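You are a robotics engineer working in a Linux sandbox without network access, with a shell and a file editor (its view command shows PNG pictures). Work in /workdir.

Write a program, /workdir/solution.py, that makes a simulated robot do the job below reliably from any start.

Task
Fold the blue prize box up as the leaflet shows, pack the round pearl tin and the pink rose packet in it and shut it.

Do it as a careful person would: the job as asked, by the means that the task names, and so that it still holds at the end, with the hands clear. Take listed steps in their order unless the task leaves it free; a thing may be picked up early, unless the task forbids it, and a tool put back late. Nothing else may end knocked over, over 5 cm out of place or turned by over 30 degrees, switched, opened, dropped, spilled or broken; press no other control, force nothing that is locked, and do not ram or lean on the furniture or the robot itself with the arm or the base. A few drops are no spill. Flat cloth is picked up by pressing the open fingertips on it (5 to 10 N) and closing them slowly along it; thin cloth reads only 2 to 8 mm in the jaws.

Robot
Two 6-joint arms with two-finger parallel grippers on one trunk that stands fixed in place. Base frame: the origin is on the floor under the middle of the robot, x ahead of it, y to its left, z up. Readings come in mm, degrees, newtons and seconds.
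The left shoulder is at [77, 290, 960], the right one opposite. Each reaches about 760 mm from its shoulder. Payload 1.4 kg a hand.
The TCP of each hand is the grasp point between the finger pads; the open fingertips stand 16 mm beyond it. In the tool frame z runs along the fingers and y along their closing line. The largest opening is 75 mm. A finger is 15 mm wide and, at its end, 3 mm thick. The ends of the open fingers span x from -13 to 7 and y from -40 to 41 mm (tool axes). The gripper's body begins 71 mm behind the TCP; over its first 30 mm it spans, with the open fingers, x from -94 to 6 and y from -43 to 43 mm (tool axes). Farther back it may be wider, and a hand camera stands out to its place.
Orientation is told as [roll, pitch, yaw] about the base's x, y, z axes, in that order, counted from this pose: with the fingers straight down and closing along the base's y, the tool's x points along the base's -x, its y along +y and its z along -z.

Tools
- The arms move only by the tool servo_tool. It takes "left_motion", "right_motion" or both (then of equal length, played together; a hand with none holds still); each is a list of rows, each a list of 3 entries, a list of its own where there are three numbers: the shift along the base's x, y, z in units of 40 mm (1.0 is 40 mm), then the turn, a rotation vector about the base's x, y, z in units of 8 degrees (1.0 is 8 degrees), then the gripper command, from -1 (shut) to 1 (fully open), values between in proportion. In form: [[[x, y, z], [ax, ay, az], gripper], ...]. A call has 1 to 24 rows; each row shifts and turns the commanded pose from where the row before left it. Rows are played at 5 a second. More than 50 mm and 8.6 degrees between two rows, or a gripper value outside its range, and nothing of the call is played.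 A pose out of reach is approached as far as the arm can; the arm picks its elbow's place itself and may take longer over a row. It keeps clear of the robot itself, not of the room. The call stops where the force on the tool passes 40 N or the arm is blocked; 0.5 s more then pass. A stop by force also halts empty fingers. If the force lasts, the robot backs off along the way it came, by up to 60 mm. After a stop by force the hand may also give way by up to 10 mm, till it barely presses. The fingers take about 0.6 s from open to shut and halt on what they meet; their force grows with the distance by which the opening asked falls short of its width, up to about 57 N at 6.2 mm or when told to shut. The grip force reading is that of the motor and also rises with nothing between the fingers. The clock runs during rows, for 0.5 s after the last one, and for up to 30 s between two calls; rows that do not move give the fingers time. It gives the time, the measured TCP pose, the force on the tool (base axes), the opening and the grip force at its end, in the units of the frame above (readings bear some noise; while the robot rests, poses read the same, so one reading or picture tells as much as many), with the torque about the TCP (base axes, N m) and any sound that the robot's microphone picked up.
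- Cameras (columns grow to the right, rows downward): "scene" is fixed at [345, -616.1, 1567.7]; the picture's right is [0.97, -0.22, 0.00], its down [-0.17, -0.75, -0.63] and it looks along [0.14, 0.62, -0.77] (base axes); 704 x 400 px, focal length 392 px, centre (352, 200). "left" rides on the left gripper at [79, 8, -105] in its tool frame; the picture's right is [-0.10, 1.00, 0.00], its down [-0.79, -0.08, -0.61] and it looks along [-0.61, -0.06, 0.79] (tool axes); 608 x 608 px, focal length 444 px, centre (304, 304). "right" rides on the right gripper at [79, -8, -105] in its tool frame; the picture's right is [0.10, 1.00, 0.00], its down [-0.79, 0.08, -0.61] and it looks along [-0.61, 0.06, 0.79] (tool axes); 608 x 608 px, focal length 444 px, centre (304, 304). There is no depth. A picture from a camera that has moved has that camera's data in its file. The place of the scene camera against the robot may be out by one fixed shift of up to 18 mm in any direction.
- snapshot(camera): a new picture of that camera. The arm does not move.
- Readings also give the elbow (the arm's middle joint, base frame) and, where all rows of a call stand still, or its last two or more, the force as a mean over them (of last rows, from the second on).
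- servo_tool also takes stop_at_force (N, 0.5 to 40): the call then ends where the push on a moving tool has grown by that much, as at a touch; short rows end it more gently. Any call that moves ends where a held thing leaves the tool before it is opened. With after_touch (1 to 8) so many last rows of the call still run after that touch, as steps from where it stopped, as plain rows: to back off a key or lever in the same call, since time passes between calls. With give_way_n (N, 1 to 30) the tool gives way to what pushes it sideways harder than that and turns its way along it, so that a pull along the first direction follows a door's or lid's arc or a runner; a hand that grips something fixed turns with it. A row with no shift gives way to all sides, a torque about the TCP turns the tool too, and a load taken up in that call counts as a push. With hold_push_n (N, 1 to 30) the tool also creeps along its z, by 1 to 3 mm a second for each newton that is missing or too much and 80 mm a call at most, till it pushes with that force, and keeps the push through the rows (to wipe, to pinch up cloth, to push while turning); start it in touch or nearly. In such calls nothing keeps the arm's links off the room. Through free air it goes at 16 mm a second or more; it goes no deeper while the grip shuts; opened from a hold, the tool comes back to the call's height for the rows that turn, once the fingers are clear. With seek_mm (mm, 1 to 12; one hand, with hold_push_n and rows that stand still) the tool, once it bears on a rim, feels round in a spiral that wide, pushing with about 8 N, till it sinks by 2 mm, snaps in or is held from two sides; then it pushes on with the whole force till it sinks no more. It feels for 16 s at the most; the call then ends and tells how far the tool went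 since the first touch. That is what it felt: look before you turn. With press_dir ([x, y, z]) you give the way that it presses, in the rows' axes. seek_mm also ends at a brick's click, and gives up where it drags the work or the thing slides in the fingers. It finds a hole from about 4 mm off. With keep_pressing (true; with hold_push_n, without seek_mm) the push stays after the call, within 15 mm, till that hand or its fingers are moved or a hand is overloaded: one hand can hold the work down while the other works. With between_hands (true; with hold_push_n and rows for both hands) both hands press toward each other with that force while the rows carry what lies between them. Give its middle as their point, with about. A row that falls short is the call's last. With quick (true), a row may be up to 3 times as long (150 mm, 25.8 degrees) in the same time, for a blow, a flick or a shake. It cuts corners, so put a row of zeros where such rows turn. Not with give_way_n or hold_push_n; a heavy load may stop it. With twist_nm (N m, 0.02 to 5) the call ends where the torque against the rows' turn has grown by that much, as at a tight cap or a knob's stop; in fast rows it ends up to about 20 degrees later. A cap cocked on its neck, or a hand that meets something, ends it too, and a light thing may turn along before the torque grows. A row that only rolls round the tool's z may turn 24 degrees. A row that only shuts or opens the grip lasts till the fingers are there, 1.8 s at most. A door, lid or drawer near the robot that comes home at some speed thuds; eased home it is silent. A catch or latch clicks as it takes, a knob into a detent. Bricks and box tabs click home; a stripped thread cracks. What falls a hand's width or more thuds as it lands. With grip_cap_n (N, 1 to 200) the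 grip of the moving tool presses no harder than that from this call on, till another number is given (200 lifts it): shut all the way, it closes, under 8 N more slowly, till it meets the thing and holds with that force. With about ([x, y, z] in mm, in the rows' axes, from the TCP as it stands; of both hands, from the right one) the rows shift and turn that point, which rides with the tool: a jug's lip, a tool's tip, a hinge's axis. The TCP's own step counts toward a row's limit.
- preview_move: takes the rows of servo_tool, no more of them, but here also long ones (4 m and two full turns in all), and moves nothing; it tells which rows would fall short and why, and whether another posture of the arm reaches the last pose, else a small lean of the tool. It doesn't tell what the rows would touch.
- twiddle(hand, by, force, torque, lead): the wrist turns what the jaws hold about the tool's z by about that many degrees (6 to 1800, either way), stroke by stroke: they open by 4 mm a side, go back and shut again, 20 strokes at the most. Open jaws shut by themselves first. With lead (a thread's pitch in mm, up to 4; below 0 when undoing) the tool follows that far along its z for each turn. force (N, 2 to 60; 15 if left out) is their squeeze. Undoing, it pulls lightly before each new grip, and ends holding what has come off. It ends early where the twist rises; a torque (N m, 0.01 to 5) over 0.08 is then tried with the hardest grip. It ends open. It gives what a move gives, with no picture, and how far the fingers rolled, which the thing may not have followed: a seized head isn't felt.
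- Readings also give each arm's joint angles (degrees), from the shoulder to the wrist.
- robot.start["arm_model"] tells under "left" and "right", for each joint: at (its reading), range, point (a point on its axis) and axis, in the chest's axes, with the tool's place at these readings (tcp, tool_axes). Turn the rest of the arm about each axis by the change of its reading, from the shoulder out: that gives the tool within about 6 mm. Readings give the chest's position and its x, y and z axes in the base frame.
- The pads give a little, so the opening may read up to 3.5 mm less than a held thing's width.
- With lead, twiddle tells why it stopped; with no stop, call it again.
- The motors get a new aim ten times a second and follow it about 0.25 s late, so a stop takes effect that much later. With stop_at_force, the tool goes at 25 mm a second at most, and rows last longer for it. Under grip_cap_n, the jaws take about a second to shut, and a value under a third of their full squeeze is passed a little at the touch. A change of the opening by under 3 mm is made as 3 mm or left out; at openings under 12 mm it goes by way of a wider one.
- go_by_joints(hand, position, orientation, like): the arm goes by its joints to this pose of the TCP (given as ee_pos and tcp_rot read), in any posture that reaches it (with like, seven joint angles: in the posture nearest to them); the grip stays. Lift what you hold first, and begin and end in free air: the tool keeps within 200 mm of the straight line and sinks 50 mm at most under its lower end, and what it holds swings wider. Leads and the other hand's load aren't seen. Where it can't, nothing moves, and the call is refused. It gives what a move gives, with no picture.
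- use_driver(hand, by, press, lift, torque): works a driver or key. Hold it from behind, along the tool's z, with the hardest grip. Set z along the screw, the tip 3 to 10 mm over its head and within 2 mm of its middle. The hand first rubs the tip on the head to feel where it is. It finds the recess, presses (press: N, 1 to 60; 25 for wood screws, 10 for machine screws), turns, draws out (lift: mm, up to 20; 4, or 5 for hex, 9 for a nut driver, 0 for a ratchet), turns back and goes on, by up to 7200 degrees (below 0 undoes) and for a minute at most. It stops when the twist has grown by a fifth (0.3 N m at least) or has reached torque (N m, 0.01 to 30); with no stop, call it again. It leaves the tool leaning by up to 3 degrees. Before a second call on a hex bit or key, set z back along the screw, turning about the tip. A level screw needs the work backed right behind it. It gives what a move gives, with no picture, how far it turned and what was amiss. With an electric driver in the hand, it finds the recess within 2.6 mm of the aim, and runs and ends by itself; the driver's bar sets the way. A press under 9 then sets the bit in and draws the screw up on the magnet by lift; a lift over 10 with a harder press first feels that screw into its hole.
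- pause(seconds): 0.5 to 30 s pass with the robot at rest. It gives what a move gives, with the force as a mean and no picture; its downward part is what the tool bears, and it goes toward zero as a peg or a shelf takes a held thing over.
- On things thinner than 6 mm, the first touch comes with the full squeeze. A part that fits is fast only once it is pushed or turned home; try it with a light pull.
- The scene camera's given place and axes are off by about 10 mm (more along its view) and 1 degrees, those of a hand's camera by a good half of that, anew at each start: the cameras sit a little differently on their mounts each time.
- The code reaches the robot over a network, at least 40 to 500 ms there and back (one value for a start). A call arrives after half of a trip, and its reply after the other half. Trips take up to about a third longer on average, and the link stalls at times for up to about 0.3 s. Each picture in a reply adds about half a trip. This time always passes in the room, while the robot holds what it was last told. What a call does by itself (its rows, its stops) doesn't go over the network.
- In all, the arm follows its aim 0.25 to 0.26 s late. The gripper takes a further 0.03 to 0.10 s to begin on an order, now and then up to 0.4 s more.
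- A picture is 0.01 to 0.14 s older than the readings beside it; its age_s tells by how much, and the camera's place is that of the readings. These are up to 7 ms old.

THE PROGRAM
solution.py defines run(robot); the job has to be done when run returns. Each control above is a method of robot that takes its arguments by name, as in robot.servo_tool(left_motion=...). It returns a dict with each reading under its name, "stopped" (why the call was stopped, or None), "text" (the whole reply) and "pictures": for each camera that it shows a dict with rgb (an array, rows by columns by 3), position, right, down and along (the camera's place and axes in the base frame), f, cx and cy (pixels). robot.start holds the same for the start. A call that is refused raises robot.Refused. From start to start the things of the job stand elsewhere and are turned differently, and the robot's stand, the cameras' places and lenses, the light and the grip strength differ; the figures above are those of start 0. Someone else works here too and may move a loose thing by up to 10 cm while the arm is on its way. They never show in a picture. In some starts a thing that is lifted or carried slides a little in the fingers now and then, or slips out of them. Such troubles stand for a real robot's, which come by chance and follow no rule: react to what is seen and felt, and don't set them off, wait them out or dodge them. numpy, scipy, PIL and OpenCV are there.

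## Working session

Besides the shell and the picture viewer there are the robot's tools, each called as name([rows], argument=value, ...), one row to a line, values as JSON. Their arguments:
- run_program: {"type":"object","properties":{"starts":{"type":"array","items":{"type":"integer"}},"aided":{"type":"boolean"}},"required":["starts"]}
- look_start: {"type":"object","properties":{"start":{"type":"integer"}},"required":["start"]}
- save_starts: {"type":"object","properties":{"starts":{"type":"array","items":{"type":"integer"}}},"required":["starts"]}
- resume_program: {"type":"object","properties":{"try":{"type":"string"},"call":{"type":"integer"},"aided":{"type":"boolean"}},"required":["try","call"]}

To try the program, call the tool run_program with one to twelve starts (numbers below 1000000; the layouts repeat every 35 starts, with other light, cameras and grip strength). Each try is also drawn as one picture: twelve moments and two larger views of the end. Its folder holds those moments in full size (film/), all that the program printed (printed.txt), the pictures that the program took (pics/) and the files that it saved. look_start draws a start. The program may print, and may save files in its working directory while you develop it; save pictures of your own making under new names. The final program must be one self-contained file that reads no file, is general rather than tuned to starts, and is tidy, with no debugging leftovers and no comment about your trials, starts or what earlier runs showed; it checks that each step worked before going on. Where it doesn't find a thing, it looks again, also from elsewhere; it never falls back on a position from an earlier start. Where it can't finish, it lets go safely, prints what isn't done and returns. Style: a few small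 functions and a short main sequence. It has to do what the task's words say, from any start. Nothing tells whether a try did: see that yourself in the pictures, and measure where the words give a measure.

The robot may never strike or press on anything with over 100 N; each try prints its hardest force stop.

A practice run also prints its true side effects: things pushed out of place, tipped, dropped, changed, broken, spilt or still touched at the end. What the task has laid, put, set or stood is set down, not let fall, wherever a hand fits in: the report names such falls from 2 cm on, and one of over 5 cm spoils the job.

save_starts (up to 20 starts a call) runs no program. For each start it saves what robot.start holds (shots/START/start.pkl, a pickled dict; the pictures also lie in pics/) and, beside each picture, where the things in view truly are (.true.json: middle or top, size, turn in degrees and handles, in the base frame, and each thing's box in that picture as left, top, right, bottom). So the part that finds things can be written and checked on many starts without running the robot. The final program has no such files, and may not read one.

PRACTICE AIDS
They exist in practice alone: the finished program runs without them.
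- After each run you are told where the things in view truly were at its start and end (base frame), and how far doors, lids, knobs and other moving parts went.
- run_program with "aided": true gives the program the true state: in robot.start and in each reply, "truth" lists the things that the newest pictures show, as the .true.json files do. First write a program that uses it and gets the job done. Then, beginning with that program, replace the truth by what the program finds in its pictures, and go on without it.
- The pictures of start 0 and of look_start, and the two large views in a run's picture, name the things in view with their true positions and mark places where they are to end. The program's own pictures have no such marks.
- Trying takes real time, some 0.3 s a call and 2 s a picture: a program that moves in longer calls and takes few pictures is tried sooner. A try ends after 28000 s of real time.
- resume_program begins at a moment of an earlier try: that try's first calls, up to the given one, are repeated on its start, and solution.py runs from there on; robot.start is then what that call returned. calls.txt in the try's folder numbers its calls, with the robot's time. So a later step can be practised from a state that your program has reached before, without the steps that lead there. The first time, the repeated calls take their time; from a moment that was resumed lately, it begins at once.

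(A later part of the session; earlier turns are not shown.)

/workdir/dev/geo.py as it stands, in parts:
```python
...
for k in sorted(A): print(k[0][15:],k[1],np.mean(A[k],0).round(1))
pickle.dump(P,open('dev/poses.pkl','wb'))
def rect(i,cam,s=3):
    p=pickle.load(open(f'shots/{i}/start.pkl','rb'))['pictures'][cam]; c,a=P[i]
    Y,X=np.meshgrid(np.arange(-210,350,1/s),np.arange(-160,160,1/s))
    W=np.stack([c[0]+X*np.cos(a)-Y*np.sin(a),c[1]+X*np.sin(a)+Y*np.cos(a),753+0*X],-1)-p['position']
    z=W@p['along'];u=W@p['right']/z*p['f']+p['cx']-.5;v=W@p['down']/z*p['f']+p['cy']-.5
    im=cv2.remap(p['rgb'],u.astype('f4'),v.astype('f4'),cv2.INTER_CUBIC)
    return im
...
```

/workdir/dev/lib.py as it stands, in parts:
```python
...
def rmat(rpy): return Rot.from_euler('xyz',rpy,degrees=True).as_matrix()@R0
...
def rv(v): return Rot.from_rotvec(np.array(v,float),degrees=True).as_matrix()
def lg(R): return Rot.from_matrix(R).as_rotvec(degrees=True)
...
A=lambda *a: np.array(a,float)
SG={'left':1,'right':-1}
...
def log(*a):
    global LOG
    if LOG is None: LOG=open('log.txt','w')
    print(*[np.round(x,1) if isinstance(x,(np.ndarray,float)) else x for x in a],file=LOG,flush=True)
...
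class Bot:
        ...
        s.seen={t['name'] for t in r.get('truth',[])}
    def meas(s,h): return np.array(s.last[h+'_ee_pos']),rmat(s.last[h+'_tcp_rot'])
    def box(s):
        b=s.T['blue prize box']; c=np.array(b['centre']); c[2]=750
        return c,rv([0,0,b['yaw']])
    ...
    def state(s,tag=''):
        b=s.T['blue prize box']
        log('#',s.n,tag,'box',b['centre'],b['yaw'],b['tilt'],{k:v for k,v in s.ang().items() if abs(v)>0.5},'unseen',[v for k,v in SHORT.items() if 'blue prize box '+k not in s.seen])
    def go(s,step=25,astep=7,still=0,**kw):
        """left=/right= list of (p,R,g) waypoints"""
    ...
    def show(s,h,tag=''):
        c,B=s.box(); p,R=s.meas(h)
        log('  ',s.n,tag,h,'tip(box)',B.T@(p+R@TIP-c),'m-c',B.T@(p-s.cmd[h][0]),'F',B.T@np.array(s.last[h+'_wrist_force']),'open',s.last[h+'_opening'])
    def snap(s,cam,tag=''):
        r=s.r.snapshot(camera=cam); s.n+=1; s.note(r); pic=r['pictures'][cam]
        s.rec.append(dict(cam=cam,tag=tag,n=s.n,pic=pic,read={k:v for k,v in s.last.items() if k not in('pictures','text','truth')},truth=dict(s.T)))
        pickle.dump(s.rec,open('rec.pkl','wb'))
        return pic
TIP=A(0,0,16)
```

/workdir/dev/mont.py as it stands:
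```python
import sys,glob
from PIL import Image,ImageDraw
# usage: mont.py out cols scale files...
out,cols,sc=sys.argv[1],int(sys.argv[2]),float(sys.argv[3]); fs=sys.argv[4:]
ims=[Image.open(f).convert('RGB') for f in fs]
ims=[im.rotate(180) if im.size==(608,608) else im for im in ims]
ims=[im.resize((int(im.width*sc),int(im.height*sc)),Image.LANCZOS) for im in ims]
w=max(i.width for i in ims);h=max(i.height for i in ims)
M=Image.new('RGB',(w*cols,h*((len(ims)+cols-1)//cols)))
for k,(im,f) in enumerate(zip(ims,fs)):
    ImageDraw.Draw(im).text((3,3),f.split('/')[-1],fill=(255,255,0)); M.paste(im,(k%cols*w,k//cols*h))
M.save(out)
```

```bash
cd /workdir; cat runs/004_start33/log.txt | cut -c1-250; cat > dev/fit0.py <<'EOF'
from lib import *
from scipy.optimize import least_squares
from scipy import ndimage as ndi
HALF=[(0,-182),(34,-182),(36,-185),(67,-185),(69,-182),(86,-182),(87,-129.5),(91.5,-129.5),(91.5,-78),(94.5,-78),(94.5,-137.5),(128,-137.5),(138,-117),(138,-78),(139.5,-78),(139.5,78),(138,78),(138,114),(128,133),(94.5,133),(94.5,78),(91.5,78),(91.5,129.7),(88,129.7),(88,133),(103,142),(118,160),(127,180),(127,261),(89,276),(89,282.7),(81,282.7),(72,323),(0,323)]
SLOT=[(33,-77),(70,-77),(70,-72),(33,-72)]
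def polys():
    H=np.array(HALF,float);S=np.array(SLOT,float)
    return [np.vstack([H,(H*[-1,1])[::-1][1:-1]]),S[::-1],S*[-1,1]]
def sdf():
    m=np.zeros((2800,2000),np.uint8)
    for k,P in enumerate(polys()): cv2.fillPoly(m,[np.round((P+[250,280])*4*16).astype(np.int32)],int(k==0),shift=4)
    return (cv2.distanceTransform(1-m,cv2.DIST_L2,5)-cv2.distanceTransform(m,cv2.DIST_L2,5))/4
SDF=sdf()
def feat(rgb,s=0.8):
    f=cv2.GaussianBlur(rgb.astype('f4'),(0,0),s); return (f[...,2]-f[...,0])/(f[...,2]+f[...,0]+12)
def edgepts(rgb):
    f=feat(rgb,1.0); blue=(f>.2).astype('u1'); wood=(f<-.2).astype('u1'); k=np.ones((7,7),'u1')
    near=cv2.dilate(blue,k)&cv2.dilate(wood,k); pts=[]
    g=cv2.GaussianBlur(rgb[...,2].astype('f4')-rgb[...,0],(0,0),0.7)
    a=(g[:,:-1]*g[:,1:]<0)&(near[:,1:]>0); v,u=np.nonzero(a); pts.append(np.c_[u+g[v,u]/(g[v,u]-g[v,u+1]),v])
    a=(g[:-1]*g[1:]<0)&(near[1:]>0); v,u=np.nonzero(a); pts.append(np.c_[u,v+g[v,u]/(g[v,u]-g[v+1,u])])
    return np.vstack(pts)+.5
def campose(p): 
    R=np.array([p['right'],p['down'],p['along']]).T; return np.array(p['position'],float),Rot.from_matrix(R).as_matrix()
def fit(pic,c,B):
    E=edgepts(pic['rgb'])[::2]; rays=np.c_[(E-[pic['cx'],pic['cy']])/pic['f'],np.ones(len(E))]
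    p0,Q0=campose(pic); p0=B.T@(p0-c);Q0=B.T@Q0
    def res(x):
        p=p0+x[:3];Q=rv(x[3:])@Q0; d=rays@Q.T; out=[]
        for z in(0,3):
            t=(z-p[2])/np.minimum(d[:,2],-.05); X=p+d*t[:,None]
            out.append(ndi.map_coordinates(SDF,[(X[:,1]+280)*4,(X[:,0]+250)*4],order=1,mode='nearest')*pic['f']/t)
        return np.minimum(*out)
    x=np.zeros(6)
    for sc in(20,8,3,1):
        x=least_squares(lambda x:np.r_[res(x),np.repeat(x/A(8,8,8,4,4,4)*sc*.3,10)],x,loss='cauchy',f_scale=sc,diff_step=None,x_scale=A(1,1,1,.3,.3,.3)).x
    r=res(x)
    return p0+x[:3],rv(x[3:])@Q0,np.median(abs(r)),len(r)
def rect(pic,p,Q,s=4,z=3):
    Y,X=np.meshgrid(np.arange(-200,340,1/s),np.arange(-150,150,1/s))
    W=(np.stack([X,Y,z+0*X],-1)-p)@Q
    u=(W[...,0]/W[...,2]*pic['f']+pic['cx']-.5).astype('f4');v=(W[...,1]/W[...,2]*pic['f']+pic['cy']-.5).astype('f4')
    u[W[...,2]<10]=-9
    return cv2.remap(pic['rgb'],u,v,cv2.INTER_CUBIC),np.linalg.norm(W,axis=-1),u,v
if __name__=='__main__':
    rec=pickle.load(open('../runs/004_start33/rec.pkl','rb')); c,a=pickle.load(open('poses.pkl','rb'))[33]; c=A(c[0],c[1],750);B=rv([0,0,np.degrees(a)])
    acc=0;ws=0;out=[]
    for r in rec[1:]:
        pic=r['pic']; p,Q,m,n=fit(pic,c,B); p0,Q0=campose(pic); h=r['cam']
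        tp=np.array(r['read'][h+'_ee_pos']); tR=rmat(r['read'][h+'_tcp_rot']); loc=Q0.T@(tp+tR@TIP-p0)
        print(h,r['n'],n,round(m,2),'tip err',(c+B@(p+Q@loc)-tp-tR@TIP).round(1),'rot',lg(B@Q@Q0.T).round(1),'tool',(tR.T@lg(B@Q@Q0.T)).round(1),np.round(r['read'][h+'_joint angles']))
        out.append((r,p,Q,m,n))
        if m<1.0:
            im,d,u,v=rect(pic,p,Q); w=(p[2]/d)**8/d**2*((u>1)&(u<606)&(v>1)&(v<250+abs(u-304)*1.0)&(v<480)); acc=acc+im*w[...,None];ws=ws+w
    pickle.dump(out,open('fit33.pkl','wb'))
    im=(acc/(ws[...,None]+1e-20)).astype('u1'); cv2.imwrite('../pics/rect.png',im[...,::-1])
EOF
cd dev; time python3 fit0.py
```

```text
left 5 536 0.36 tip err [ 1.4  4.4 -9.4] rot [ 0.8  1.  -0.4] tool [-1.2 -0.4  0.3] [ 22. -18.   0. 156.  -0.  78. 108.]
left 8 755 0.49 tip err [ 4.2  4.7 -6. ] rot [ 0.3  0.3 -0.3] tool [-0.4  0.4  0.1] [ 27.  23.   0. 115.  36.  69.  35.]
left 10 745 0.77 tip err [ 1.8 -0.4 -6.3] rot [-0.3 -0.5  0. ] tool [-0.4 -0.5  0.1] [ 35.  33.   0.  87.  67.  77. -36.]
left 12 758 1.11 tip err [ 2.6  0.1 -1.2] rot [ 0.2  0.  -0.1] tool [-0.1  0.3  0. ] [ 26.  42.   0.  88.  57.  83. -44.]
left 14 556 0.84 tip err [-0.4  2.9 -1.3] rot [ 1.1  0.8 -0.2] tool [-1.3  0.2  0.4] [50. 50.  0. 47. 76. 99. 80.]
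left 16 673 0.4 tip err [ 4.2  6.7 -2.9] rot [ 0.6  0.7 -0.1] tool [-0.7  0.5  0.4] [ 54.  22.   0.  98.  68. 105.  62.]
left 18 796 0.35 tip err [ 6.2  9.2 -7.9] rot [ 1.   0.1 -0.2] tool [-0.9  0.4  0.2] [55. 32.  0. 78. 54. 87. 40.]
left 20 553 0.71 tip err [ 1.1  3.8 -3.5] rot [1.5 0.  0.6] tool [-1.4  0.2 -0.8] [40. 53.  0. 50. 66. 63. 20.]
left 22 849 0.4 tip err [ 4.1  2.7 -4.2] rot [ 0.5 -1.4 -0.3] tool [-1.4 -0.4  0.3] [43. 37.  0. 95. 56. 70. -6.]
left 24 747 0.67 tip err [-0.3  4.3 -5.2] rot [ 1.2  0.6 -0.3] tool [-1.2 -0.6  0.1] [ 20.  11.   0. 139.  24.  69.  76.]
left 27 498 0.36 tip err [-0.1  0.7 -8. ] rot [0.3 0.5 0.3] tool [ 0.6 -0.1 -0. ] [ 44.  28.   0. 100.  71. 113. -80.]
left 30 479 0.82 tip err [-2.   3.7 -2.7] rot [ 1.4  1.4 -0.3] tool [-1.9  0.2  0.5] [ 58.   6.   0. 141.  10. 105. 100.]
left 32 422 1.09 tip err [1.4 3.2 1.8] rot [ 1.4 -0.7  0.3] tool [-1.4 -0.6 -0.5] [ 23.  57.   0.  60.  72. 110.  24.]
left 34 526 0.29 tip err [ 3.   8.1 -3.4] rot [ 0.3  0.6 -0.2] tool [-0.2  0.5  0.4] [ 42.  21.   0.  99.  61. 106.  43.]
left 36 734 0.37 tip err [ 6.4  6.7 -7.4] rot [ 0.6  0.3 -0.1] tool [-0.4  0.6 -0.1] [45. 45.  0. 77. 46. 64. 17.]
left 38 835 0.88 tip err [-0.1  3.2 -6.8] rot [ 1.1  0.1 -0. ] tool [-0.7 -0.7 -0.3] [26. 41.  0. 78. 67. 63. 73.]
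left 41 1125 0.57 tip err [ 1.5  6.  -8.7] rot [ 0.7  0.  -0.5] tool [-0.7 -0.   0.3] [ 38.  12.   0. 118.  36.  66.  58.]
left 43 915 0.67 tip err [ 4.9  3.1 -5.2] rot [ 0.1  0.2 -0.4] tool [0.1 0.3 0.3] [ 31.  19.   0. 116.  36.  73.  -3.]
left 45 1085 0.59 tip err [ 4.9  2.4 -6.9] rot [ 0.8  0.2 -0.4] tool [0.2 0.5 0.7] [ 65.  -8.   0. 136.  37. 120. -26.]
left 48 511 0.41 tip err [-0.1  2.5 -2.5] rot [ 1.1 -0.5 -0.7] tool [0.4 1.  0.9] [ 54.  10.   0. 116.  38.  84. -72.]
left 51 570 0.5 tip err [ 4.7  7.  -4.7] rot [ 1.   0.2 -0.1] tool [-0.2  0.8  0.6] [ 64.  30.   0.  96.  45. 120.  -4.]
left 54 628 0.16 tip err [ 5.3  2.7 -9.2] rot [ 0.5  0.8 -0.3] tool [0.8 0.1 0.5] [ 66.  28.   0. 117.  25. 108. -47.]
right 57 565 0.74 tip err [ 2.5 -6.9 -3. ] rot [-1.4 -0.6  0.1] tool [ 0.1  1.5 -0.4] [ 62.  57.   0.  72.  66. 124. -49.]
right 60 912 0.94 tip err [-0.  -2.2 -1.6] rot [-1.1  0.1  0.5] tool [ 0.1  1.  -0.6] [ 44.   2.   0. 128.  49. 101. -41.]
right 62 431 1.08 tip err [ 2.9  0.6 -0.4] rot [-0.1 -0.5 -0.1] tool [0.5 0.  0. ] [ 30.  19.   0. 121.  48.  73. -55.]
right 64 857 0.61 tip err [ 4.4 -3.3  0.6] rot [-0.  -0.   0.1] tool [ 0.1  0.1 -0.1] [ 19.  11.   0. 128.  48.  70. -17.]
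right 66 350 1.17 tip err [-2.9 -5.2  2. ] rot [-2.2  1.  -0. ] tool [ 2.3  0.  -0.4] [ 33.  24.   0. 102.  67. 109.  58.]
right 68 586 0.53 tip err [ 1.3 -9.6 -2.7] rot [-1.9  0.9  0. ] tool [ 2.1  0.6 -0. ] [ 32.  17.   0. 121.  29.  82.  43.]
right 71 957 1.32 tip err [-1.7 -1.  -0.7] rot [-0.7  0.7  0.8] tool [-0.9 -0.1 -0.9] [ 34.  11.   0. 123.  20.  94. -90.]
right 74 322 0.43 tip err [-5.1 -3.   2.6] rot [-0.6  2.9  0.4] tool [ 2.8  0.9 -0.5] [ 14.  14.   0. 129.  30.  93.  76.]
right 77 405 0.43 tip err [-4.1 -5.2  0.8] rot [-1.8  1.6  0.1] tool [ 1.8 -1.5  0.4] [ 16.  34.   0. 104.  35.  74.  97.]
right 80 658 0.81 tip err [-4.  -3.8 -1.1] rot [-1.5  1.5  0.1] tool [ 2.1 -0.3  0.1] [  7.  31.   0. 105.  28.  73.  63.]
right 82 625 0.63 tip err [-0.4 -5.9 -1.6] rot [-2.  -0.2 -0. ] tool [ 1.7  1.  -0.5] [38. 27.  0. 93. 47. 98.  1.]
right 84 444 0.7 tip err [ -2.5 -14.8  -1.3] rot [-1.7  1.3  0.6] tool [ 2.2 -0.1 -0.5] [40. 33.  0. 96. 44. 86. 82.]
right 87 687 81.17 tip err [0.6 0.7 1.1] rot [ 0.7  0.5 -0. ] tool [-0.1 -0.8 -0.3] [ 33.  43.   0.  89.  74. 103. -79.]
right 90 912 0.38 tip err [-3.7 -9.4 -1.2] rot [-1.3  1.8  0.5] tool [ 2.3 -0.4  0.2] [ 29.  14.   0. 111.  47.  72.  95.]
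right 92 491 0.42 tip err [ 7.7 -8.1 -2.4] rot [-2.1  0.2  0.2] tool [ 1.   1.8 -0.3] [60. 43.  0. 82. 53. 92.  2.]
right 94 372 0.5 tip err [ 0.9 -4.8  1.2] rot [-1.6 -0.4 -0.1] tool [ 1.4 -0.8  0.5] [17. 49.  0. 69. 74. 82. 30.]
right 96 397 1.01 tip err [ 2.9 -5.7 -3.1] rot [-2.  -0.6 -0.1] tool [ 0.5  2.  -0.7] [ 55.  49.   0.  71.  41. 101. -41.]
right 98 810 0.45 tip err [ 6.9 -8.2 -0.7] rot [-1.9  0.5  0. ] tool [ 1.1  1.7 -0.1] [58. 35.  0. 83. 68. 95. 15.]
right 100 721 0.86 tip err [ 2.9 -7.2  0.9] rot [-1.  -1.3  0.2] tool [ 1.4 -0.7 -0.4] [24. 62.  0. 50. 70. 74.  0.]
right 102 725 0.75 tip err [ 7.1 -6.8 -1.7] rot [-1.7  1.4  0.7] tool [-1.8  1.1 -0.8] [ 58.  17.   0. 123.  20.  98. -44.]
right 104 665 0.8 tip err [ 1.  -4.1  0.3] rot [-0.1 -0.4  0.2] tool [ 0.4 -0.1 -0.3] [ 20.  48.   0.  60.  69.  80. -28.]
right 106 484 0.85 tip err [ 4.  -9.6 -1.6] rot [-1.3  0.4  0.6] tool [ 0.3  1.2 -0.8] [ 40.  47.   0.  72.  45.  93. -15.]cat: runs/004_start33/log.txt: No such file or directory

real	0m9.306s
user	0m9.168s
sys	0m0.820s
```

```bash
cd /workdir/dev; python3 - <<'EOF'
from fit0 import *
im=cv2.imread('../pics/rect.png'); im=cv2.convertScaleAbs(im,alpha=1.4)
for P in polys(): cv2.polylines(im,[np.round((P[:,::-1]+[200,150])*4).astype(np.int32)],True,(0,0,255),1)
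cv2.imwrite('../pics/a.png',cv2.resize(im,None,fx=.8,fy=.8,interpolation=cv2.INTER_AREA))
EOF
```

```text
(no output)
```

View /workdir/pics/a.png

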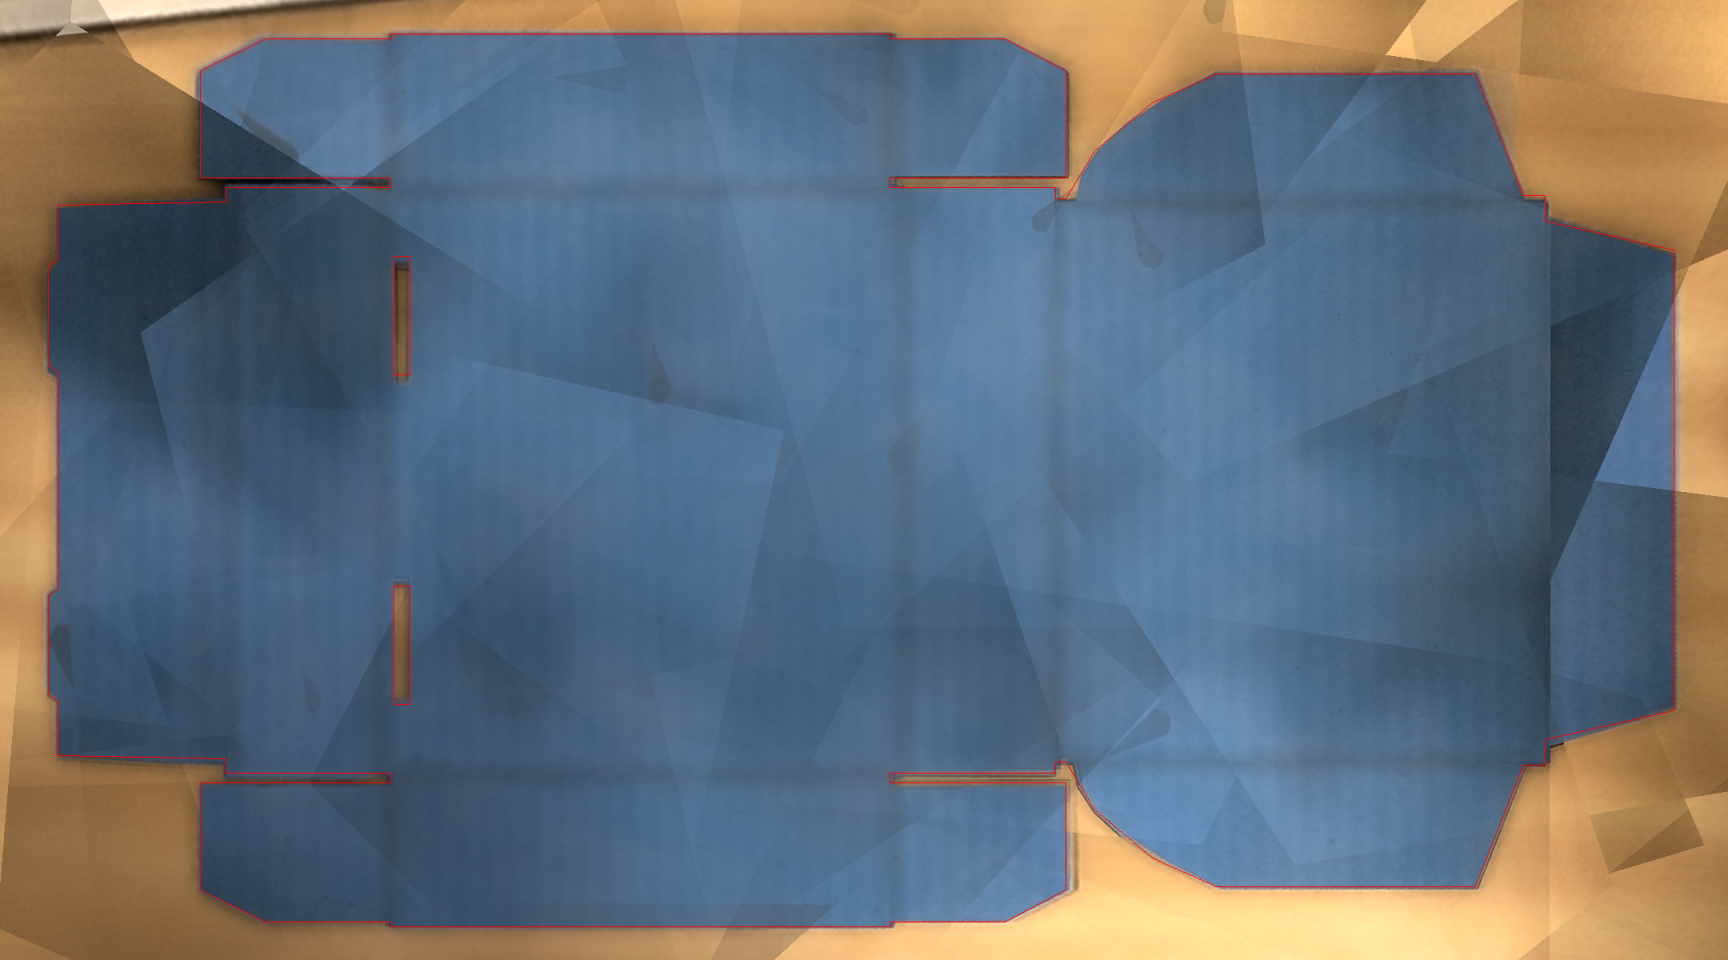

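```bash
cd /workdir; cat > solution.py <<'EOF'
import sys; sys.path.insert(0,'/workdir/dev')
from lib import *
import fit0
def run(robot):
    b=Bot(robot); c,B=b.box(); off={h:np.zeros(3) for h in SG}
    def W(h,t,R,g=-1): return (c+B@A(*t)-R@TIP-off[h],R,g)
    def look(h):
        pic=b.snap(h); p,Q,m,n=fit0.fit(pic,c,B); p0,Q0=fit0.campose(pic); tp,tR=b.meas(h)
        off[h]=c+B@(p+Q@Q0.T@(tp+tR@TIP-p0))-tp-tR@TIP; log('off',h,off[h],m,n)
    RR=rmat([20,0,0]); RL=rv([-15,0,0])@rmat([0,0,0])
    b.go(left=W('left',(-150,-40,60),RL),right=W('right',(40,60,60),RR),still=4)
    look('left');look('right')
    b.go(left=W('left',(-150,-40,10),RL),right=W('right',(40,60,12),RR),still=2)
    for z in(6,3,0,-3,-6):
        b.go(left=W('left',(-150,-40,max(z,-3)),RL),right=W('right',(40,60,z),RR),still=2); b.show('left',z); b.show('right',z)
    b.go(left=W('left',(-150,-40,-1),RL),still=10); b.show('left'); b.show('right')
    for x in(-146,-143,-140,-137):
        b.go(left=W('left',(x,-40,-1),RL),still=1); b.show('left',x); b.state()
    b.snap('left')
    for a in(10,20,35,50,70,90):
        r=46 if a<30 else 38; t=np.radians(a)
        b.go(left=W('left',(-91.5-r*np.cos(t)-(6 if a>30 else 0),-40,r*np.sin(t)),RL),step=4); b.show('left',a); b.state()
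    b.snap('left'); b.state()
    b.go(left=W('left',(-145,-40,38),RL),step=6); b.state('released')
    b.go(left=W('left',(-145,-40,38),RL),still=22); b.state('later')
    b.snap('left');b.snap('scene'); b.state(); b.show('right')
EOF
```

```text
(no output)
```

run_program(starts=[33], aided=true)

```text
start 33: the program ran to its end; ended at 42 s after 26 calls; force stops 0; side effects: prize box is still touched; picture: runs/005_start33/film.png
truly, at the start (base frame, mm): blue prize box middle [353.0, 15.0, 751.0], turned -180.0 degrees; round pearl tin middle [407.0, 306.0, 760.0], turned 57.0 degrees; blue prize box inside top [354.0, 13.0, 753.0], turned -180.0 degrees; pink rose packet middle [373.0, -380.0, 760.0], turned 72.0 degrees; blue prize box lid middle [355.0, -191.0, 751.0], turned to 0.0 degrees (shut 90.0, open 0.0); blue prize box lid flap middle [356.0, -287.0, 751.0], turned to 0.0 degrees (shut 90.0, open 0.0); blue prize box right lid wing middle [250.0, -195.0, 751.0], turned to 0.0 degrees (shut 90.0, open 0.0); blue prize box back wall middle [354.0, -91.0, 751.0], turned to -0.0 degrees (shut 90.0, open 0.0); blue prize box left lid wing middle [461.0, -194.0, 751.0], turned to 0.0 degrees (shut 90.0, open 0.0); blue prize box right front ear middle [237.0, 121.0, 751.0], turned to -0.0 degrees (shut 90.0, open 0.0); blue prize box right back ear middle [239.0, -91.0, 751.0], turned to 0.0 degrees (shut 90.0, open 0.0); blue prize box left back ear middle [470.0, -89.0, 751.0], turned to 0.0 degrees (shut 90.0, open 0.0); blue prize box right side middle [238.0, 14.0, 751.0], turned to 0.0 degrees (shut 90.0, open 0.0); blue prize box front wall middle [353.0, 121.0, 751.0], turned to -0.0 degrees (shut 90.0, open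 0.0); blue prize box wall top middle [352.0, 148.0, 751.0], turned to -0.0 degrees (shut 90.0, open 0.0); blue prize box inner wall middle [352.0, 175.0, 751.0], turned to 0.0 degrees (shut 90.0, open 0.0)
truly, at the end (base frame, mm): blue prize box middle [353.0, 15.0, 751.0], turned -180.0 degrees; round pearl tin middle [407.0, 306.0, 760.0], turned 57.0 degrees; blue prize box inside top [354.0, 13.0, 753.0], turned -180.0 degrees; pink rose packet middle [373.0, -380.0, 760.0], turned 72.0 degrees; blue prize box back wall middle [354.0, -91.0, 751.0], turned to 0.0 degrees (shut 90.0, open 0.0); blue prize box left side middle [469.0, 16.0, 752.0], turned to 0.0 degrees (shut 90.0, open 0.0); blue prize box right back ear middle [239.0, -91.0, 751.0], turned to 0.0 degrees (shut 90.0, open 0.0); blue prize box left front ear middle [468.0, 123.0, 752.0], turned to 0.0 degrees (shut 90.0, open 0.0); blue prize box right side middle [238.0, 14.0, 751.0], turned to 0.0 degrees (shut 90.0, open 0.0); blue prize box lid middle [355.0, -191.0, 752.0], turned to -0.0 degrees (shut 90.0, open 0.0); box leaflet middle [650.0, 95.0, 883.0], turned -83.0 degrees; blue prize box right lid wing middle [250.0, -195.0, 751.0], turned to 0.0 degrees (shut 90.0, open 0.0); blue prize box left back ear middle [470.0, -89.0, 752.0], turned to 0.0 degrees (shut 90.0, open 0.0); blue prize box front wall middle [353.0, 121.0, 752.0], turned to -0.0 degrees (shut 90.0, open 0.0); blue prize box wall top middle [352.0, 148.0, 752.0], turned to -0.0 degrees (shut 90.0, open 0.0); blue prize box right front ear middle [237.0, 121.0, 752.0], turned to -0.0 degrees (shut 90.0, open 0.0)
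truly, parts that move: blue prize box lid turns from 90 (shut) to 0 (open) degrees: 0 at the start, 0 to 0 on the way, -0 at the end; blue prize box lid flap turns from 90 (shut) to 0 (open) degrees: 0 at the start, 0 to 0 on the way, 0 at the end; blue prize box right lid wing turns from 90 (shut) to 0 (open) degrees: 0 at the start, 0 to 0 on the way, 0 at the end; blue prize box back wall turns from 90 (shut) to 0 (open) degrees: -0 at the start, -0 to -0 on the way, 0 at the end; blue prize box left lid wing turns from 90 (shut) to 0 (open) degrees: 0 at the start, 0 to 0 on the way, 0 at the end; blue prize box right front ear turns from 90 (shut) to 0 (open) degrees: -0 at the start, -0 to -0 on the way, -0 at the end; blue prize box right back ear turns from 90 (shut) to 0 (open) degrees: 0 at the start, 0 to 0 on the way, 0 at the end; blue prize box left back ear turns from 90 (shut) to 0 (open) degrees: 0 at the start, 0 to 0 on the way, 0 at the end
```

```bash
cd /workdir; cat $(ls -d runs/* | tail -1)/log.txt | cut -c1-220
```

```text
off left [ 1.3  1.4 -0.5] 0.6 421
off right [ 2.5 -6.  -5.4] 1.4 683
   5 6 left tip(box) [-148.9  -36.8   22.3] m-c [-0.1  1.9 15.9] F [ 4.4 -1.5  3.1] open 0.0
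   5 6 right tip(box) [41.1 54.9 13.1] m-c [-1.4  0.8  1.7] F [-0.  -0.2  0.1] open 0.0
   6 3 left tip(box) [-148.5  -36.6   22.3] m-c [ 0.3  2.1 18.9] F [0.5 0.4 6.5] open 0.0
   6 3 right tip(box) [41.2 54.2 10.3] m-c [-1.2  0.2  1.9] F [-0.4  1.1  0.4] open 0.0
   7 0 left tip(box) [-150.8  -35.5   21.2] m-c [-1.9  3.1 20.7] F [0.7 0.1 5.9] open 0.0
   7 0 right tip(box) [41.4 54.4  7.1] m-c [-1.1  0.3  1.7] F [-0.6 -0.2  0.6] open 0.0
   8 -3 left tip(box) [-150.8  -35.4   20.8] m-c [-1.9  3.2 23.3] F [ 1.7 -0.   6.9] open 0.0
   8 -3 right tip(box) [40.6 54.4  5.6] m-c [-1.9  0.4  3.2] F [1.1 0.7 1.8] open 0.0
   9 -6 left tip(box) [-150.7  -35.4   20.8] m-c [-1.8  3.2 23.3] F [-0.  -0.2  4.5] open 0.0
   9 -6 right tip(box) [40.9 54.2  5.2] m-c [-1.6  0.2  5.8] F [1.7 1.  3. ] open 0.0
   10  left tip(box) [-150.6  -35.6   20.4] m-c [-1.7  3.  20.9] F [0.5 0.3 5.2] open 0.0
   10  right tip(box) [41.  54.2  5.2] m-c [-1.5  0.2  5.8] F [0.6 0.8 3.9] open 0.0
   11 -146 left tip(box) [-145.   -36.1   11.7] m-c [-0.2  2.6 12.3] F [-0.1  0.7  3.3] open 0.0
# 11  box [353.0, 15.0, 751.0] -180.0 0 {} unseen ['RFE', 'LF', 'LW']
   12 -143 left tip(box) [-141.4  -37.     6.6] m-c [0.3 1.7 7.2] F [-2.   1.5  1.8] open 0.0
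# 12  box [353.0, 15.0, 751.0] -180.0 0 {} unseen ['RFE', 'LF', 'LW']
   13 -140 left tip(box) [-140.3  -37.     4.5] m-c [-1.5  1.7  5.1] F [-6.   3.5  2.1] open 0.0
# 13  box [353.0, 15.0, 751.0] -180.0 0 {} unseen ['RFE', 'LF', 'LW']
   14 -137 left tip(box) [-139.6  -36.1    4.3] m-c [-3.7  2.5  4.8] F [-3.1  0.8  2.4] open 0.0
# 14  box [353.0, 15.0, 751.0] -180.0 0 {} unseen ['RFE', 'LF', 'LW']
   16 10 left tip(box) [-136.1  -37.9    5.1] m-c [-0.6  0.8 -3.3] F [-5.   1.7  0. ] open 0.0
# 16  box [353.0, 15.0, 751.0] -180.0 0 {} unseen ['RFE', 'LF', 'LW']
   17 20 left tip(box) [-132.9  -38.8   11.2] m-c [ 0.4 -0.1 -4.9] F [-1.1 -0.3 -0.6] open 0.0
# 17  box [353.0, 15.0, 751.0] -180.0 0 {} unseen ['RFE', 'LF', 'LW']
   18 35 left tip(box) [-126.   -40.1   18.7] m-c [ 1.1 -1.3 -3.5] F [-4.9  1.7 -1.3] open 0.0
# 18  box [353.0, 15.0, 751.0] -180.0 0 {} unseen ['RFE', 'LF', 'LW']
   19 50 left tip(box) [-120.   -40.1   25.9] m-c [ 0.4 -1.4 -3.6] F [-10.6   3.   -2.1] open 0.0
# 19  box [353.0, 15.0, 751.0] -180.0 0 {} unseen ['RFE', 'LF', 'LW']
   20 70 left tip(box) [-108.1  -40.    32.6] m-c [ 0.9 -1.3 -3.5] F [-7.5  2.3 -1.3] open 0.0
# 20  box [353.0, 15.0, 751.0] -180.0 0 {} unseen ['RFE', 'LF', 'LW']
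   21 90 left tip(box) [-95.6 -39.5  35.5] m-c [ 0.4 -0.8 -2.9] F [-7.6  2.3 -1.5] open 0.0
# 21  box [353.0, 15.0, 751.0] -180.0 0 {} unseen ['LF', 'LW']
# 22  box [353.0, 15.0, 751.0] -180.0 0 {} unseen ['LF', 'LW']
# 23 released box [353.0, 15.0, 751.0] -180.0 0 {} unseen ['IW', 'LF', 'LW']
# 24 later box [353.0, 15.0, 751.0] -180.0 0 {} unseen ['IW', 'LF', 'LW']
# 26  box [353.0, 15.0, 751.0] -180.0 0 {} unseen ['IW', 'LF', 'LW']
   26  right tip(box) [41.1 54.   5.2] m-c [-1.4  0.   5.8] F [0.5 1.2 3.1] open 0.0
```

```bash
cd /workdir; D=$(ls -d runs/* | tail -1); python3 dev/mont.py pics/a.png 3 0.8 $(ls $D/film/*.png | sed -n '2p;5p;12p') $(ls $D/pics/*left.png | tail -3)
```

```text
(no output)
```

View /workdir/pics/a.png

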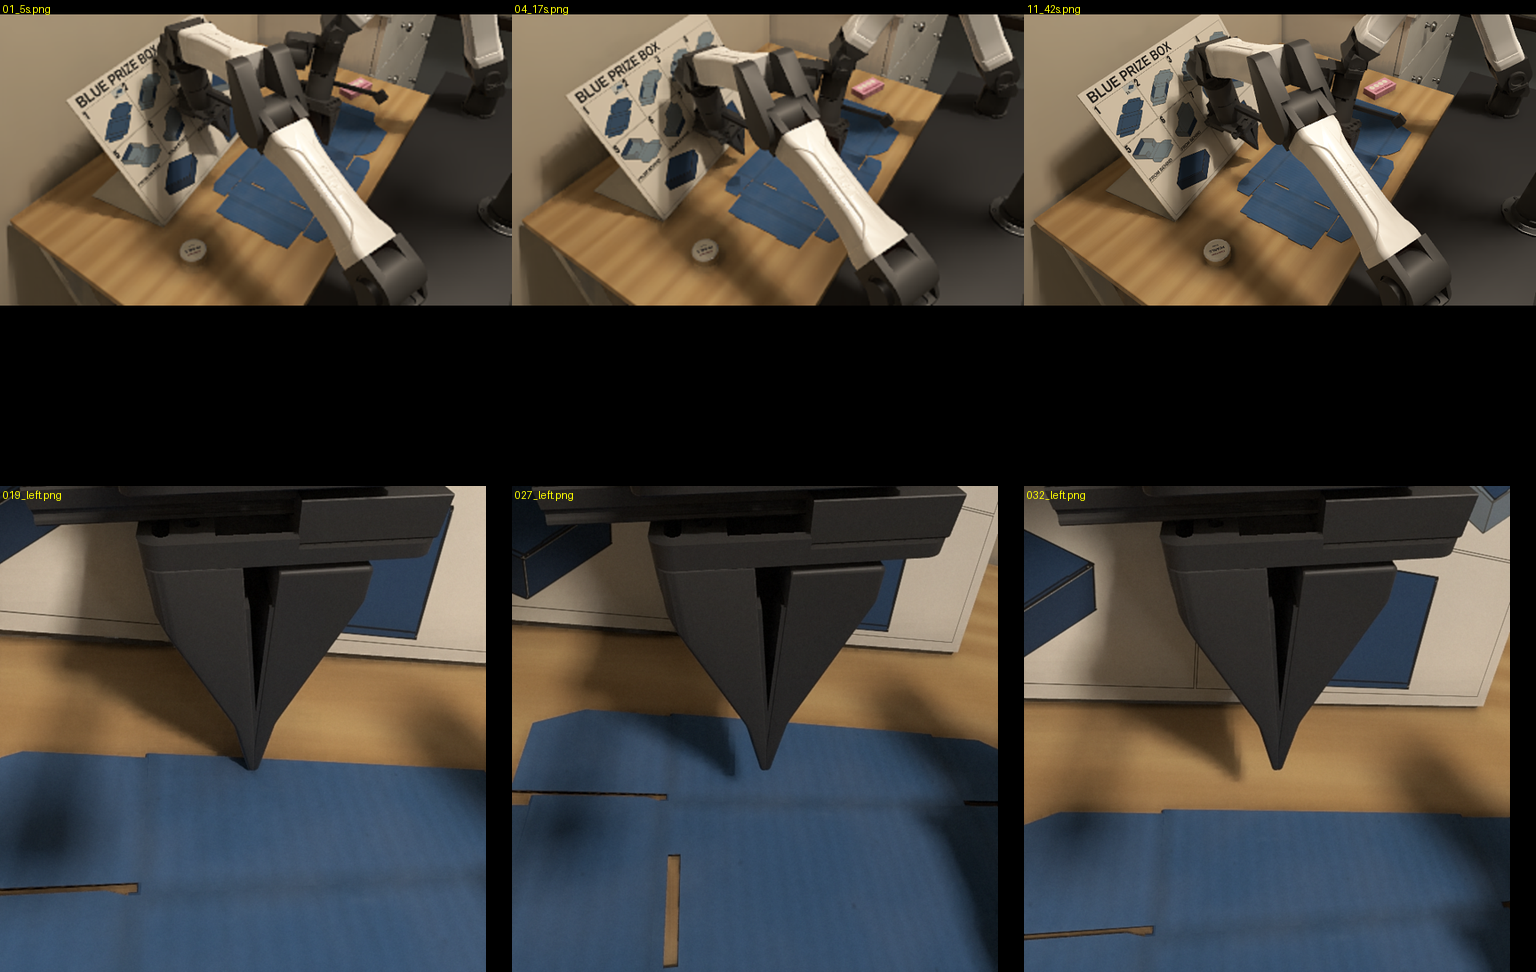

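```bash
cd /workdir/dev; python3 - <<'EOF'
from lib import *
tiles=[]
for i in range(35):
    s=pickle.load(open(f'../shots/{i}/start.pkl','rb')); p=s['pictures']['scene']; k=4
    Y,X=np.meshgrid(np.arange(600,-700,-k),np.arange(900,50,-k))
    W=np.stack([X,Y,750+0*X],-1)-np.array(p['position'])
    z=W@p['along'];u=W@p['right']/z*p['f']+p['cx']-.5;v=W@p['down']/z*p['f']+p['cy']-.5
    im=cv2.remap(p['rgb'],u.astype('f4'),v.astype('f4'),cv2.INTER_LINEAR)
    for x in range(100,900,100): cv2.line(im,(0,(900-x)//k),(400,(900-x)//k),(255,255,255) if x!=500 else (255,0,0),1)
    cv2.line(im,(150,0),(150,300),(255,0,0),1)
    cv2.putText(im,str(i),(2,20),0,.7,(0,255,0),2); tiles.append(im)
tiles.append(0*im)
cv2.imwrite('../pics/a.png',np.vstack([np.hstack(tiles[i:i+6]) for i in range(0,36,6)])[...,::-1])
EOF
```

```text
(no output)
```

View /workdir/pics/a.png

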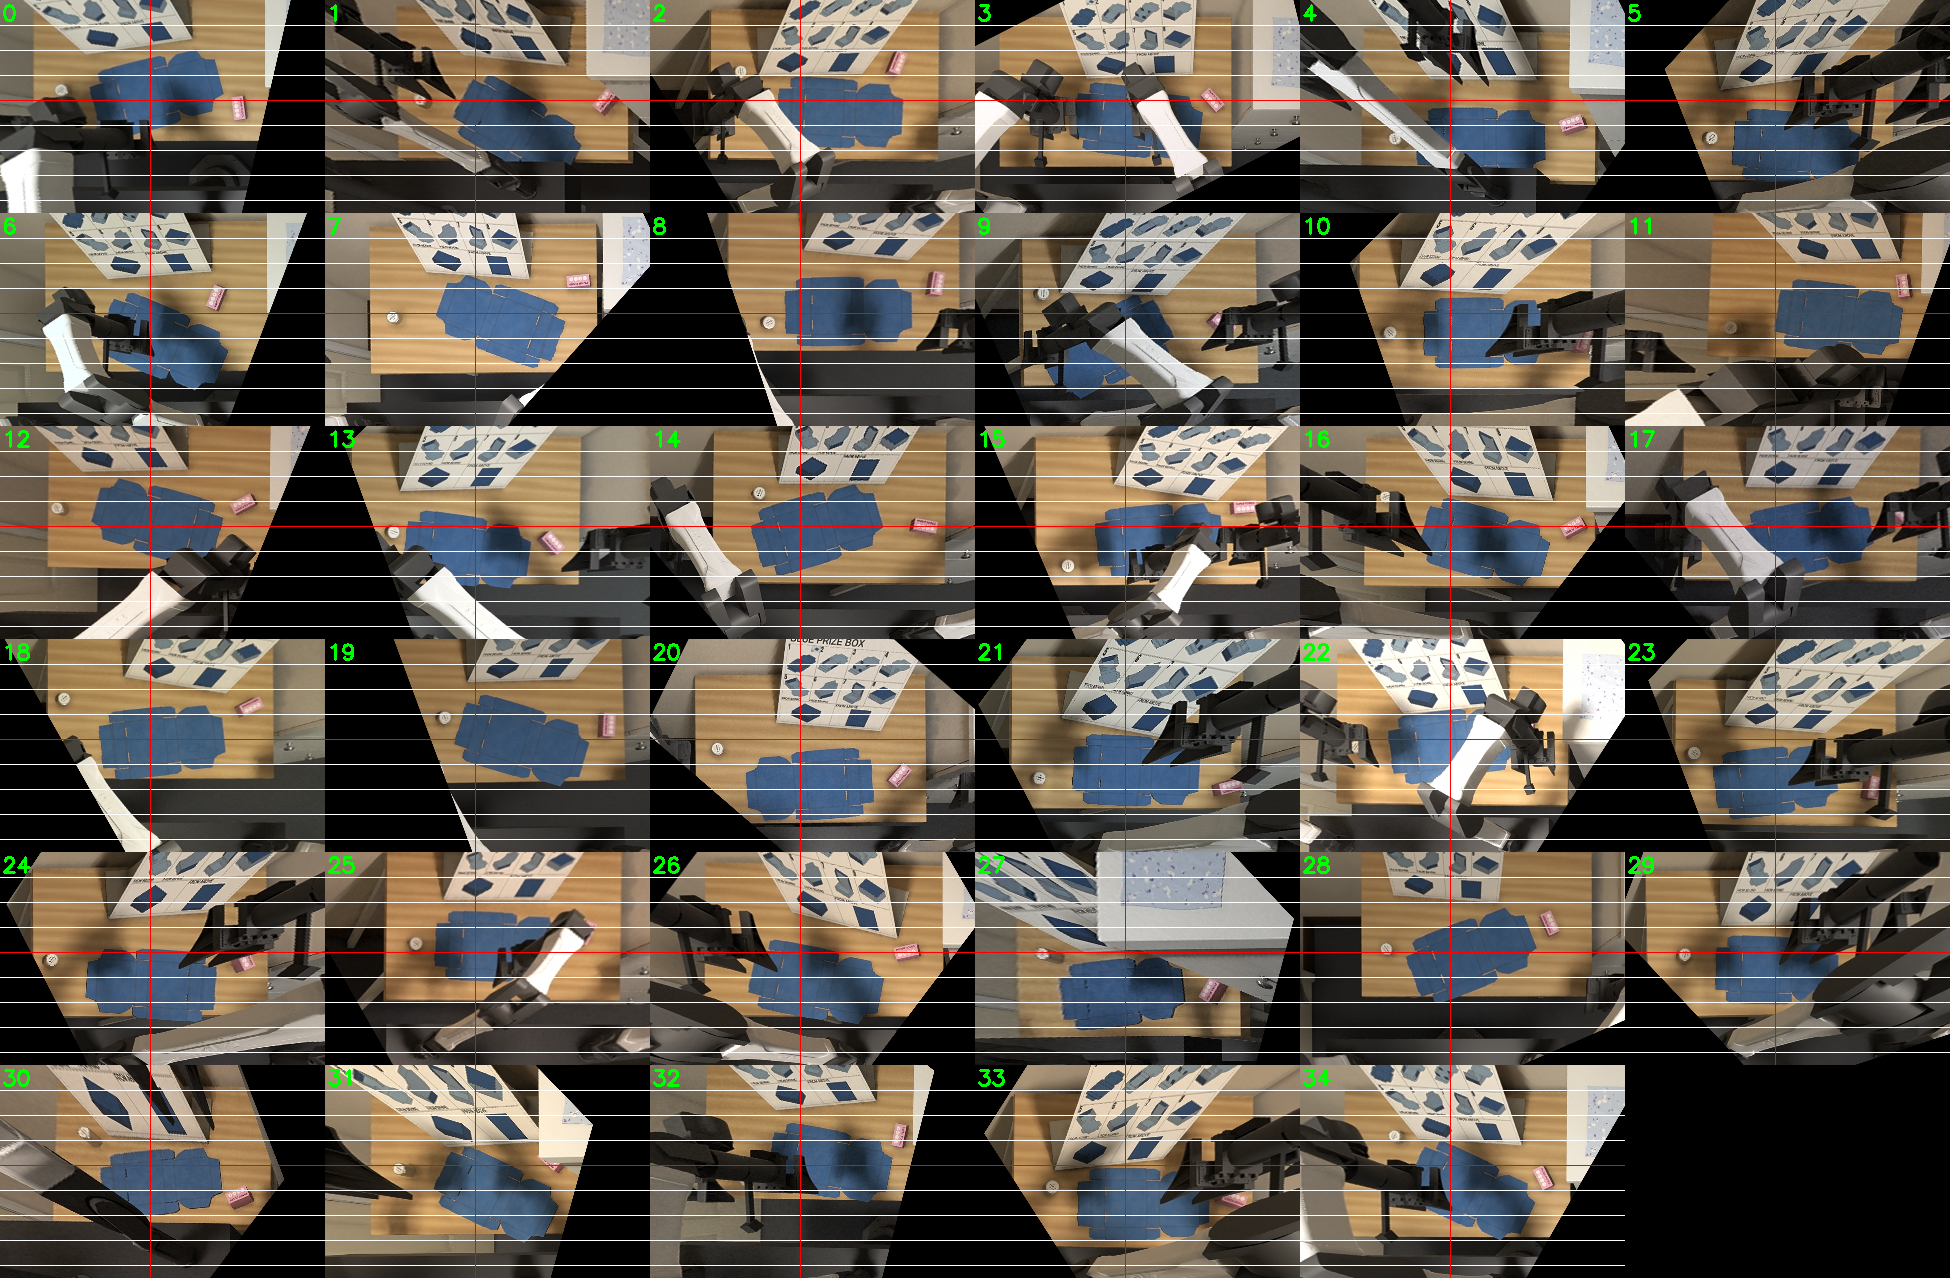

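```bash
cd /workdir; cat > solution.py <<'EOF'
import sys; sys.path.insert(0,'/workdir/dev')
from lib import *
import fit0
def run(robot):
    b=Bot(robot); c,B=b.box(); off={h:np.zeros(3) for h in SG}
    def W(h,t,R,g=-1): return (c+B@A(*t)-R@TIP-off[h],R,g)
    def look(h):
        pic=b.snap(h); p,Q,m,n=fit0.fit(pic,c,B); p0,Q0=fit0.campose(pic); tp,tR=b.meas(h)
        off[h]=c+B@(p+Q@Q0.T@(tp+tR@TIP-p0))-tp-tR@TIP; log('off',h,off[h],m,n)
    RR=rmat([20,0,0]); RL=rv([-15,0,0])@rmat([0,0,0])
    b.go(left=W('left',(-120,-40,60),RL),right=W('right',(10,60,60),RR),still=4)
    look('left');look('right')
    b.go(left=W('left',(-155,-40,10),RL),right=W('right',(10,60,12),RR),still=2)
    for z in(0,-6,-12):
        b.go(left=W('left',(-155,-40,max(z,-6)),RL),right=W('right',(10,60,z),RR),still=2); b.show('left',z); b.show('right',z)
    for x in(-146,-141,-137,-133):
        b.go(left=W('left',(x,-40,-4),RL),still=1); b.show('left',x)
    b.snap('left')
    for a in(10,20,35,50,70,90):
        r=42 if a<30 else 36; t=np.radians(a)
        b.go(left=W('left',(-91.5-r*np.cos(t)-(6 if a>30 else 0),-40,r*np.sin(t)),RL),step=4); b.show('left',a); b.state()
    b.snap('left'); b.state()
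    b.go(left=W('left',(-145,-40,38),RL),step=6); b.state('released')
    b.go(left=W('left',(-145,-40,38),RL),still=22); b.state('later')
    b.snap('left')
    for x in(-80,-68):
        b.go(left=[W('left',(-130,-40,25),RL),W('left',(x,-40,25),RL)],step=6); b.state('over');b.show('left')
        b.go(left=W('left',(-135,-40,25),RL),step=6); b.state('released')
    b.snap('scene'); b.state(); b.show('right')
EOF
```

```text
(no output)
```

run_program(starts=[5], aided=true)

```text
start 5: the program ran to its end; ended at 45 s after 27 calls; force stops 0; side effects: prize box is still touched; picture: runs/006_start5/film.png
truly, at the start (base frame, mm): blue prize box middle [317.0, -15.0, 751.0], turned 176.0 degrees; round pearl tin middle [344.0, 264.0, 760.0], turned -54.0 degrees; blue prize box inside top [317.0, -17.0, 753.0], turned 176.0 degrees; blue prize box wall top middle [327.0, 117.0, 751.0], turned to -0.0 degrees (shut 90.0, open 0.0); blue prize box front wall middle [325.0, 90.0, 751.0], turned to -0.0 degrees (shut 90.0, open 0.0); blue prize box inner wall middle [329.0, 144.0, 751.0], turned to 0.0 degrees (shut 90.0, open 0.0); blue prize box right front ear middle [210.0, 100.0, 751.0], turned to -0.0 degrees (shut 90.0, open 0.0); blue prize box back wall middle [309.0, -121.0, 751.0], turned to -0.0 degrees (shut 90.0, open 0.0); blue prize box lid middle [302.0, -221.0, 751.0], turned to 0.0 degrees (shut 90.0, open 0.0); blue prize box left front ear middle [441.0, 83.0, 751.0], turned to -0.0 degrees (shut 90.0, open 0.0); blue prize box left back ear middle [424.0, -129.0, 751.0], turned to 0.0 degrees (shut 90.0, open 0.0); blue prize box right back ear middle [194.0, -112.0, 751.0], turned to 0.0 degrees (shut 90.0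, open 0.0); blue prize box right side middle [202.0, -7.0, 751.0], turned to 0.0 degrees (shut 90.0, open 0.0); blue prize box left lid wing middle [406.0, -232.0, 751.0], turned to 0.0 degrees (shut 90.0, open 0.0); blue prize box right lid wing middle [196.0, -216.0, 751.0], turned to 0.0 degrees (shut 90.0, open 0.0); blue prize box left side middle [433.0, -24.0, 751.0], turned to 0.0 degrees (shut 90.0, open 0.0)
truly, at the end (base frame, mm): blue prize box middle [315.0, -13.0, 751.0], turned 177.0 degrees; round pearl tin middle [344.0, 264.0, 760.0], turned -54.0 degrees; blue prize box inside top [315.0, -15.0, 753.0], turned 177.0 degrees; blue prize box back wall middle [309.0, -119.0, 751.0], turned to 0.0 degrees (shut 90.0, open 0.0); blue prize box left side middle [430.0, -19.0, 752.0], turned to 1.2 degrees (shut 90.0, open 0.0); blue prize box left front ear middle [436.0, 88.0, 752.0], turned to -0.0 degrees (shut 90.0, open 0.0); blue prize box right back ear middle [194.0, -112.0, 752.0], turned to 0.1 degrees (shut 90.0, open 0.0); blue prize box right side middle [199.0, -7.0, 752.0], turned to 0.1 degrees (shut 90.0, open 0.0); blue prize box lid middle [304.0, -219.0, 751.0], turned to -0.0 degrees (shut 90.0, open 0.0); blue prize box left back ear middle [424.0, -124.0, 752.0], turned to 0.0 degrees (shut 90.0, open 0.0); blue prize box front wall middle [320.0, 92.0, 752.0], turned to -0.0 degrees (shut 90.0, open 0.0); blue prize box right lid wing middle [198.0, -217.0, 752.0], turned to 0.0 degrees (shut 90.0, open 0.0); blue prize box wall top middle [322.0, 120.0, 752.0], turned to -0.0 degrees (shut 90.0, open 0.0); blue prize box inner wall middle [323.0, 147.0, 752.0], turned to -0.0 degrees (shut 90.0, open 0.0); blue prize box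 left lid wing middle [409.0, -228.0, 751.0], turned to 0.0 degrees (shut 90.0, open 0.0); blue prize box right front ear middle [205.0, 100.0, 752.0], turned to -0.0 degrees (shut 90.0, open 0.0)
truly, parts that move: blue prize box wall top turns from 90 (shut) to 0 (open) degrees: -0 at the start, -0 to -0 on the way, -0 at the end; blue prize box front wall turns from 90 (shut) to 0 (open) degrees: -0 at the start, -0 to -0 on the way, -0 at the end; blue prize box inner wall turns from 90 (shut) to 0 (open) degrees: 0 at the start, 0 to 0 on the way, -0 at the end; blue prize box right front ear turns from 90 (shut) to 0 (open) degrees: -0 at the start, -0 to -0 on the way, -0 at the end; blue prize box back wall turns from 90 (shut) to 0 (open) degrees: -0 at the start, -0 to -0 on the way, 0 at the end; blue prize box lid turns from 90 (shut) to 0 (open) degrees: 0 at the start, 0 to 0 on the way, -0 at the end; blue prize box left front ear turns from 90 (shut) to 0 (open) degrees: -0 at the start, -0 to -0 on the way, -0 at the end; blue prize box left back ear turns from 90 (shut) to 0 (open) degrees: 0 at the start, 0 to 0 on the way, 0 at the end
```

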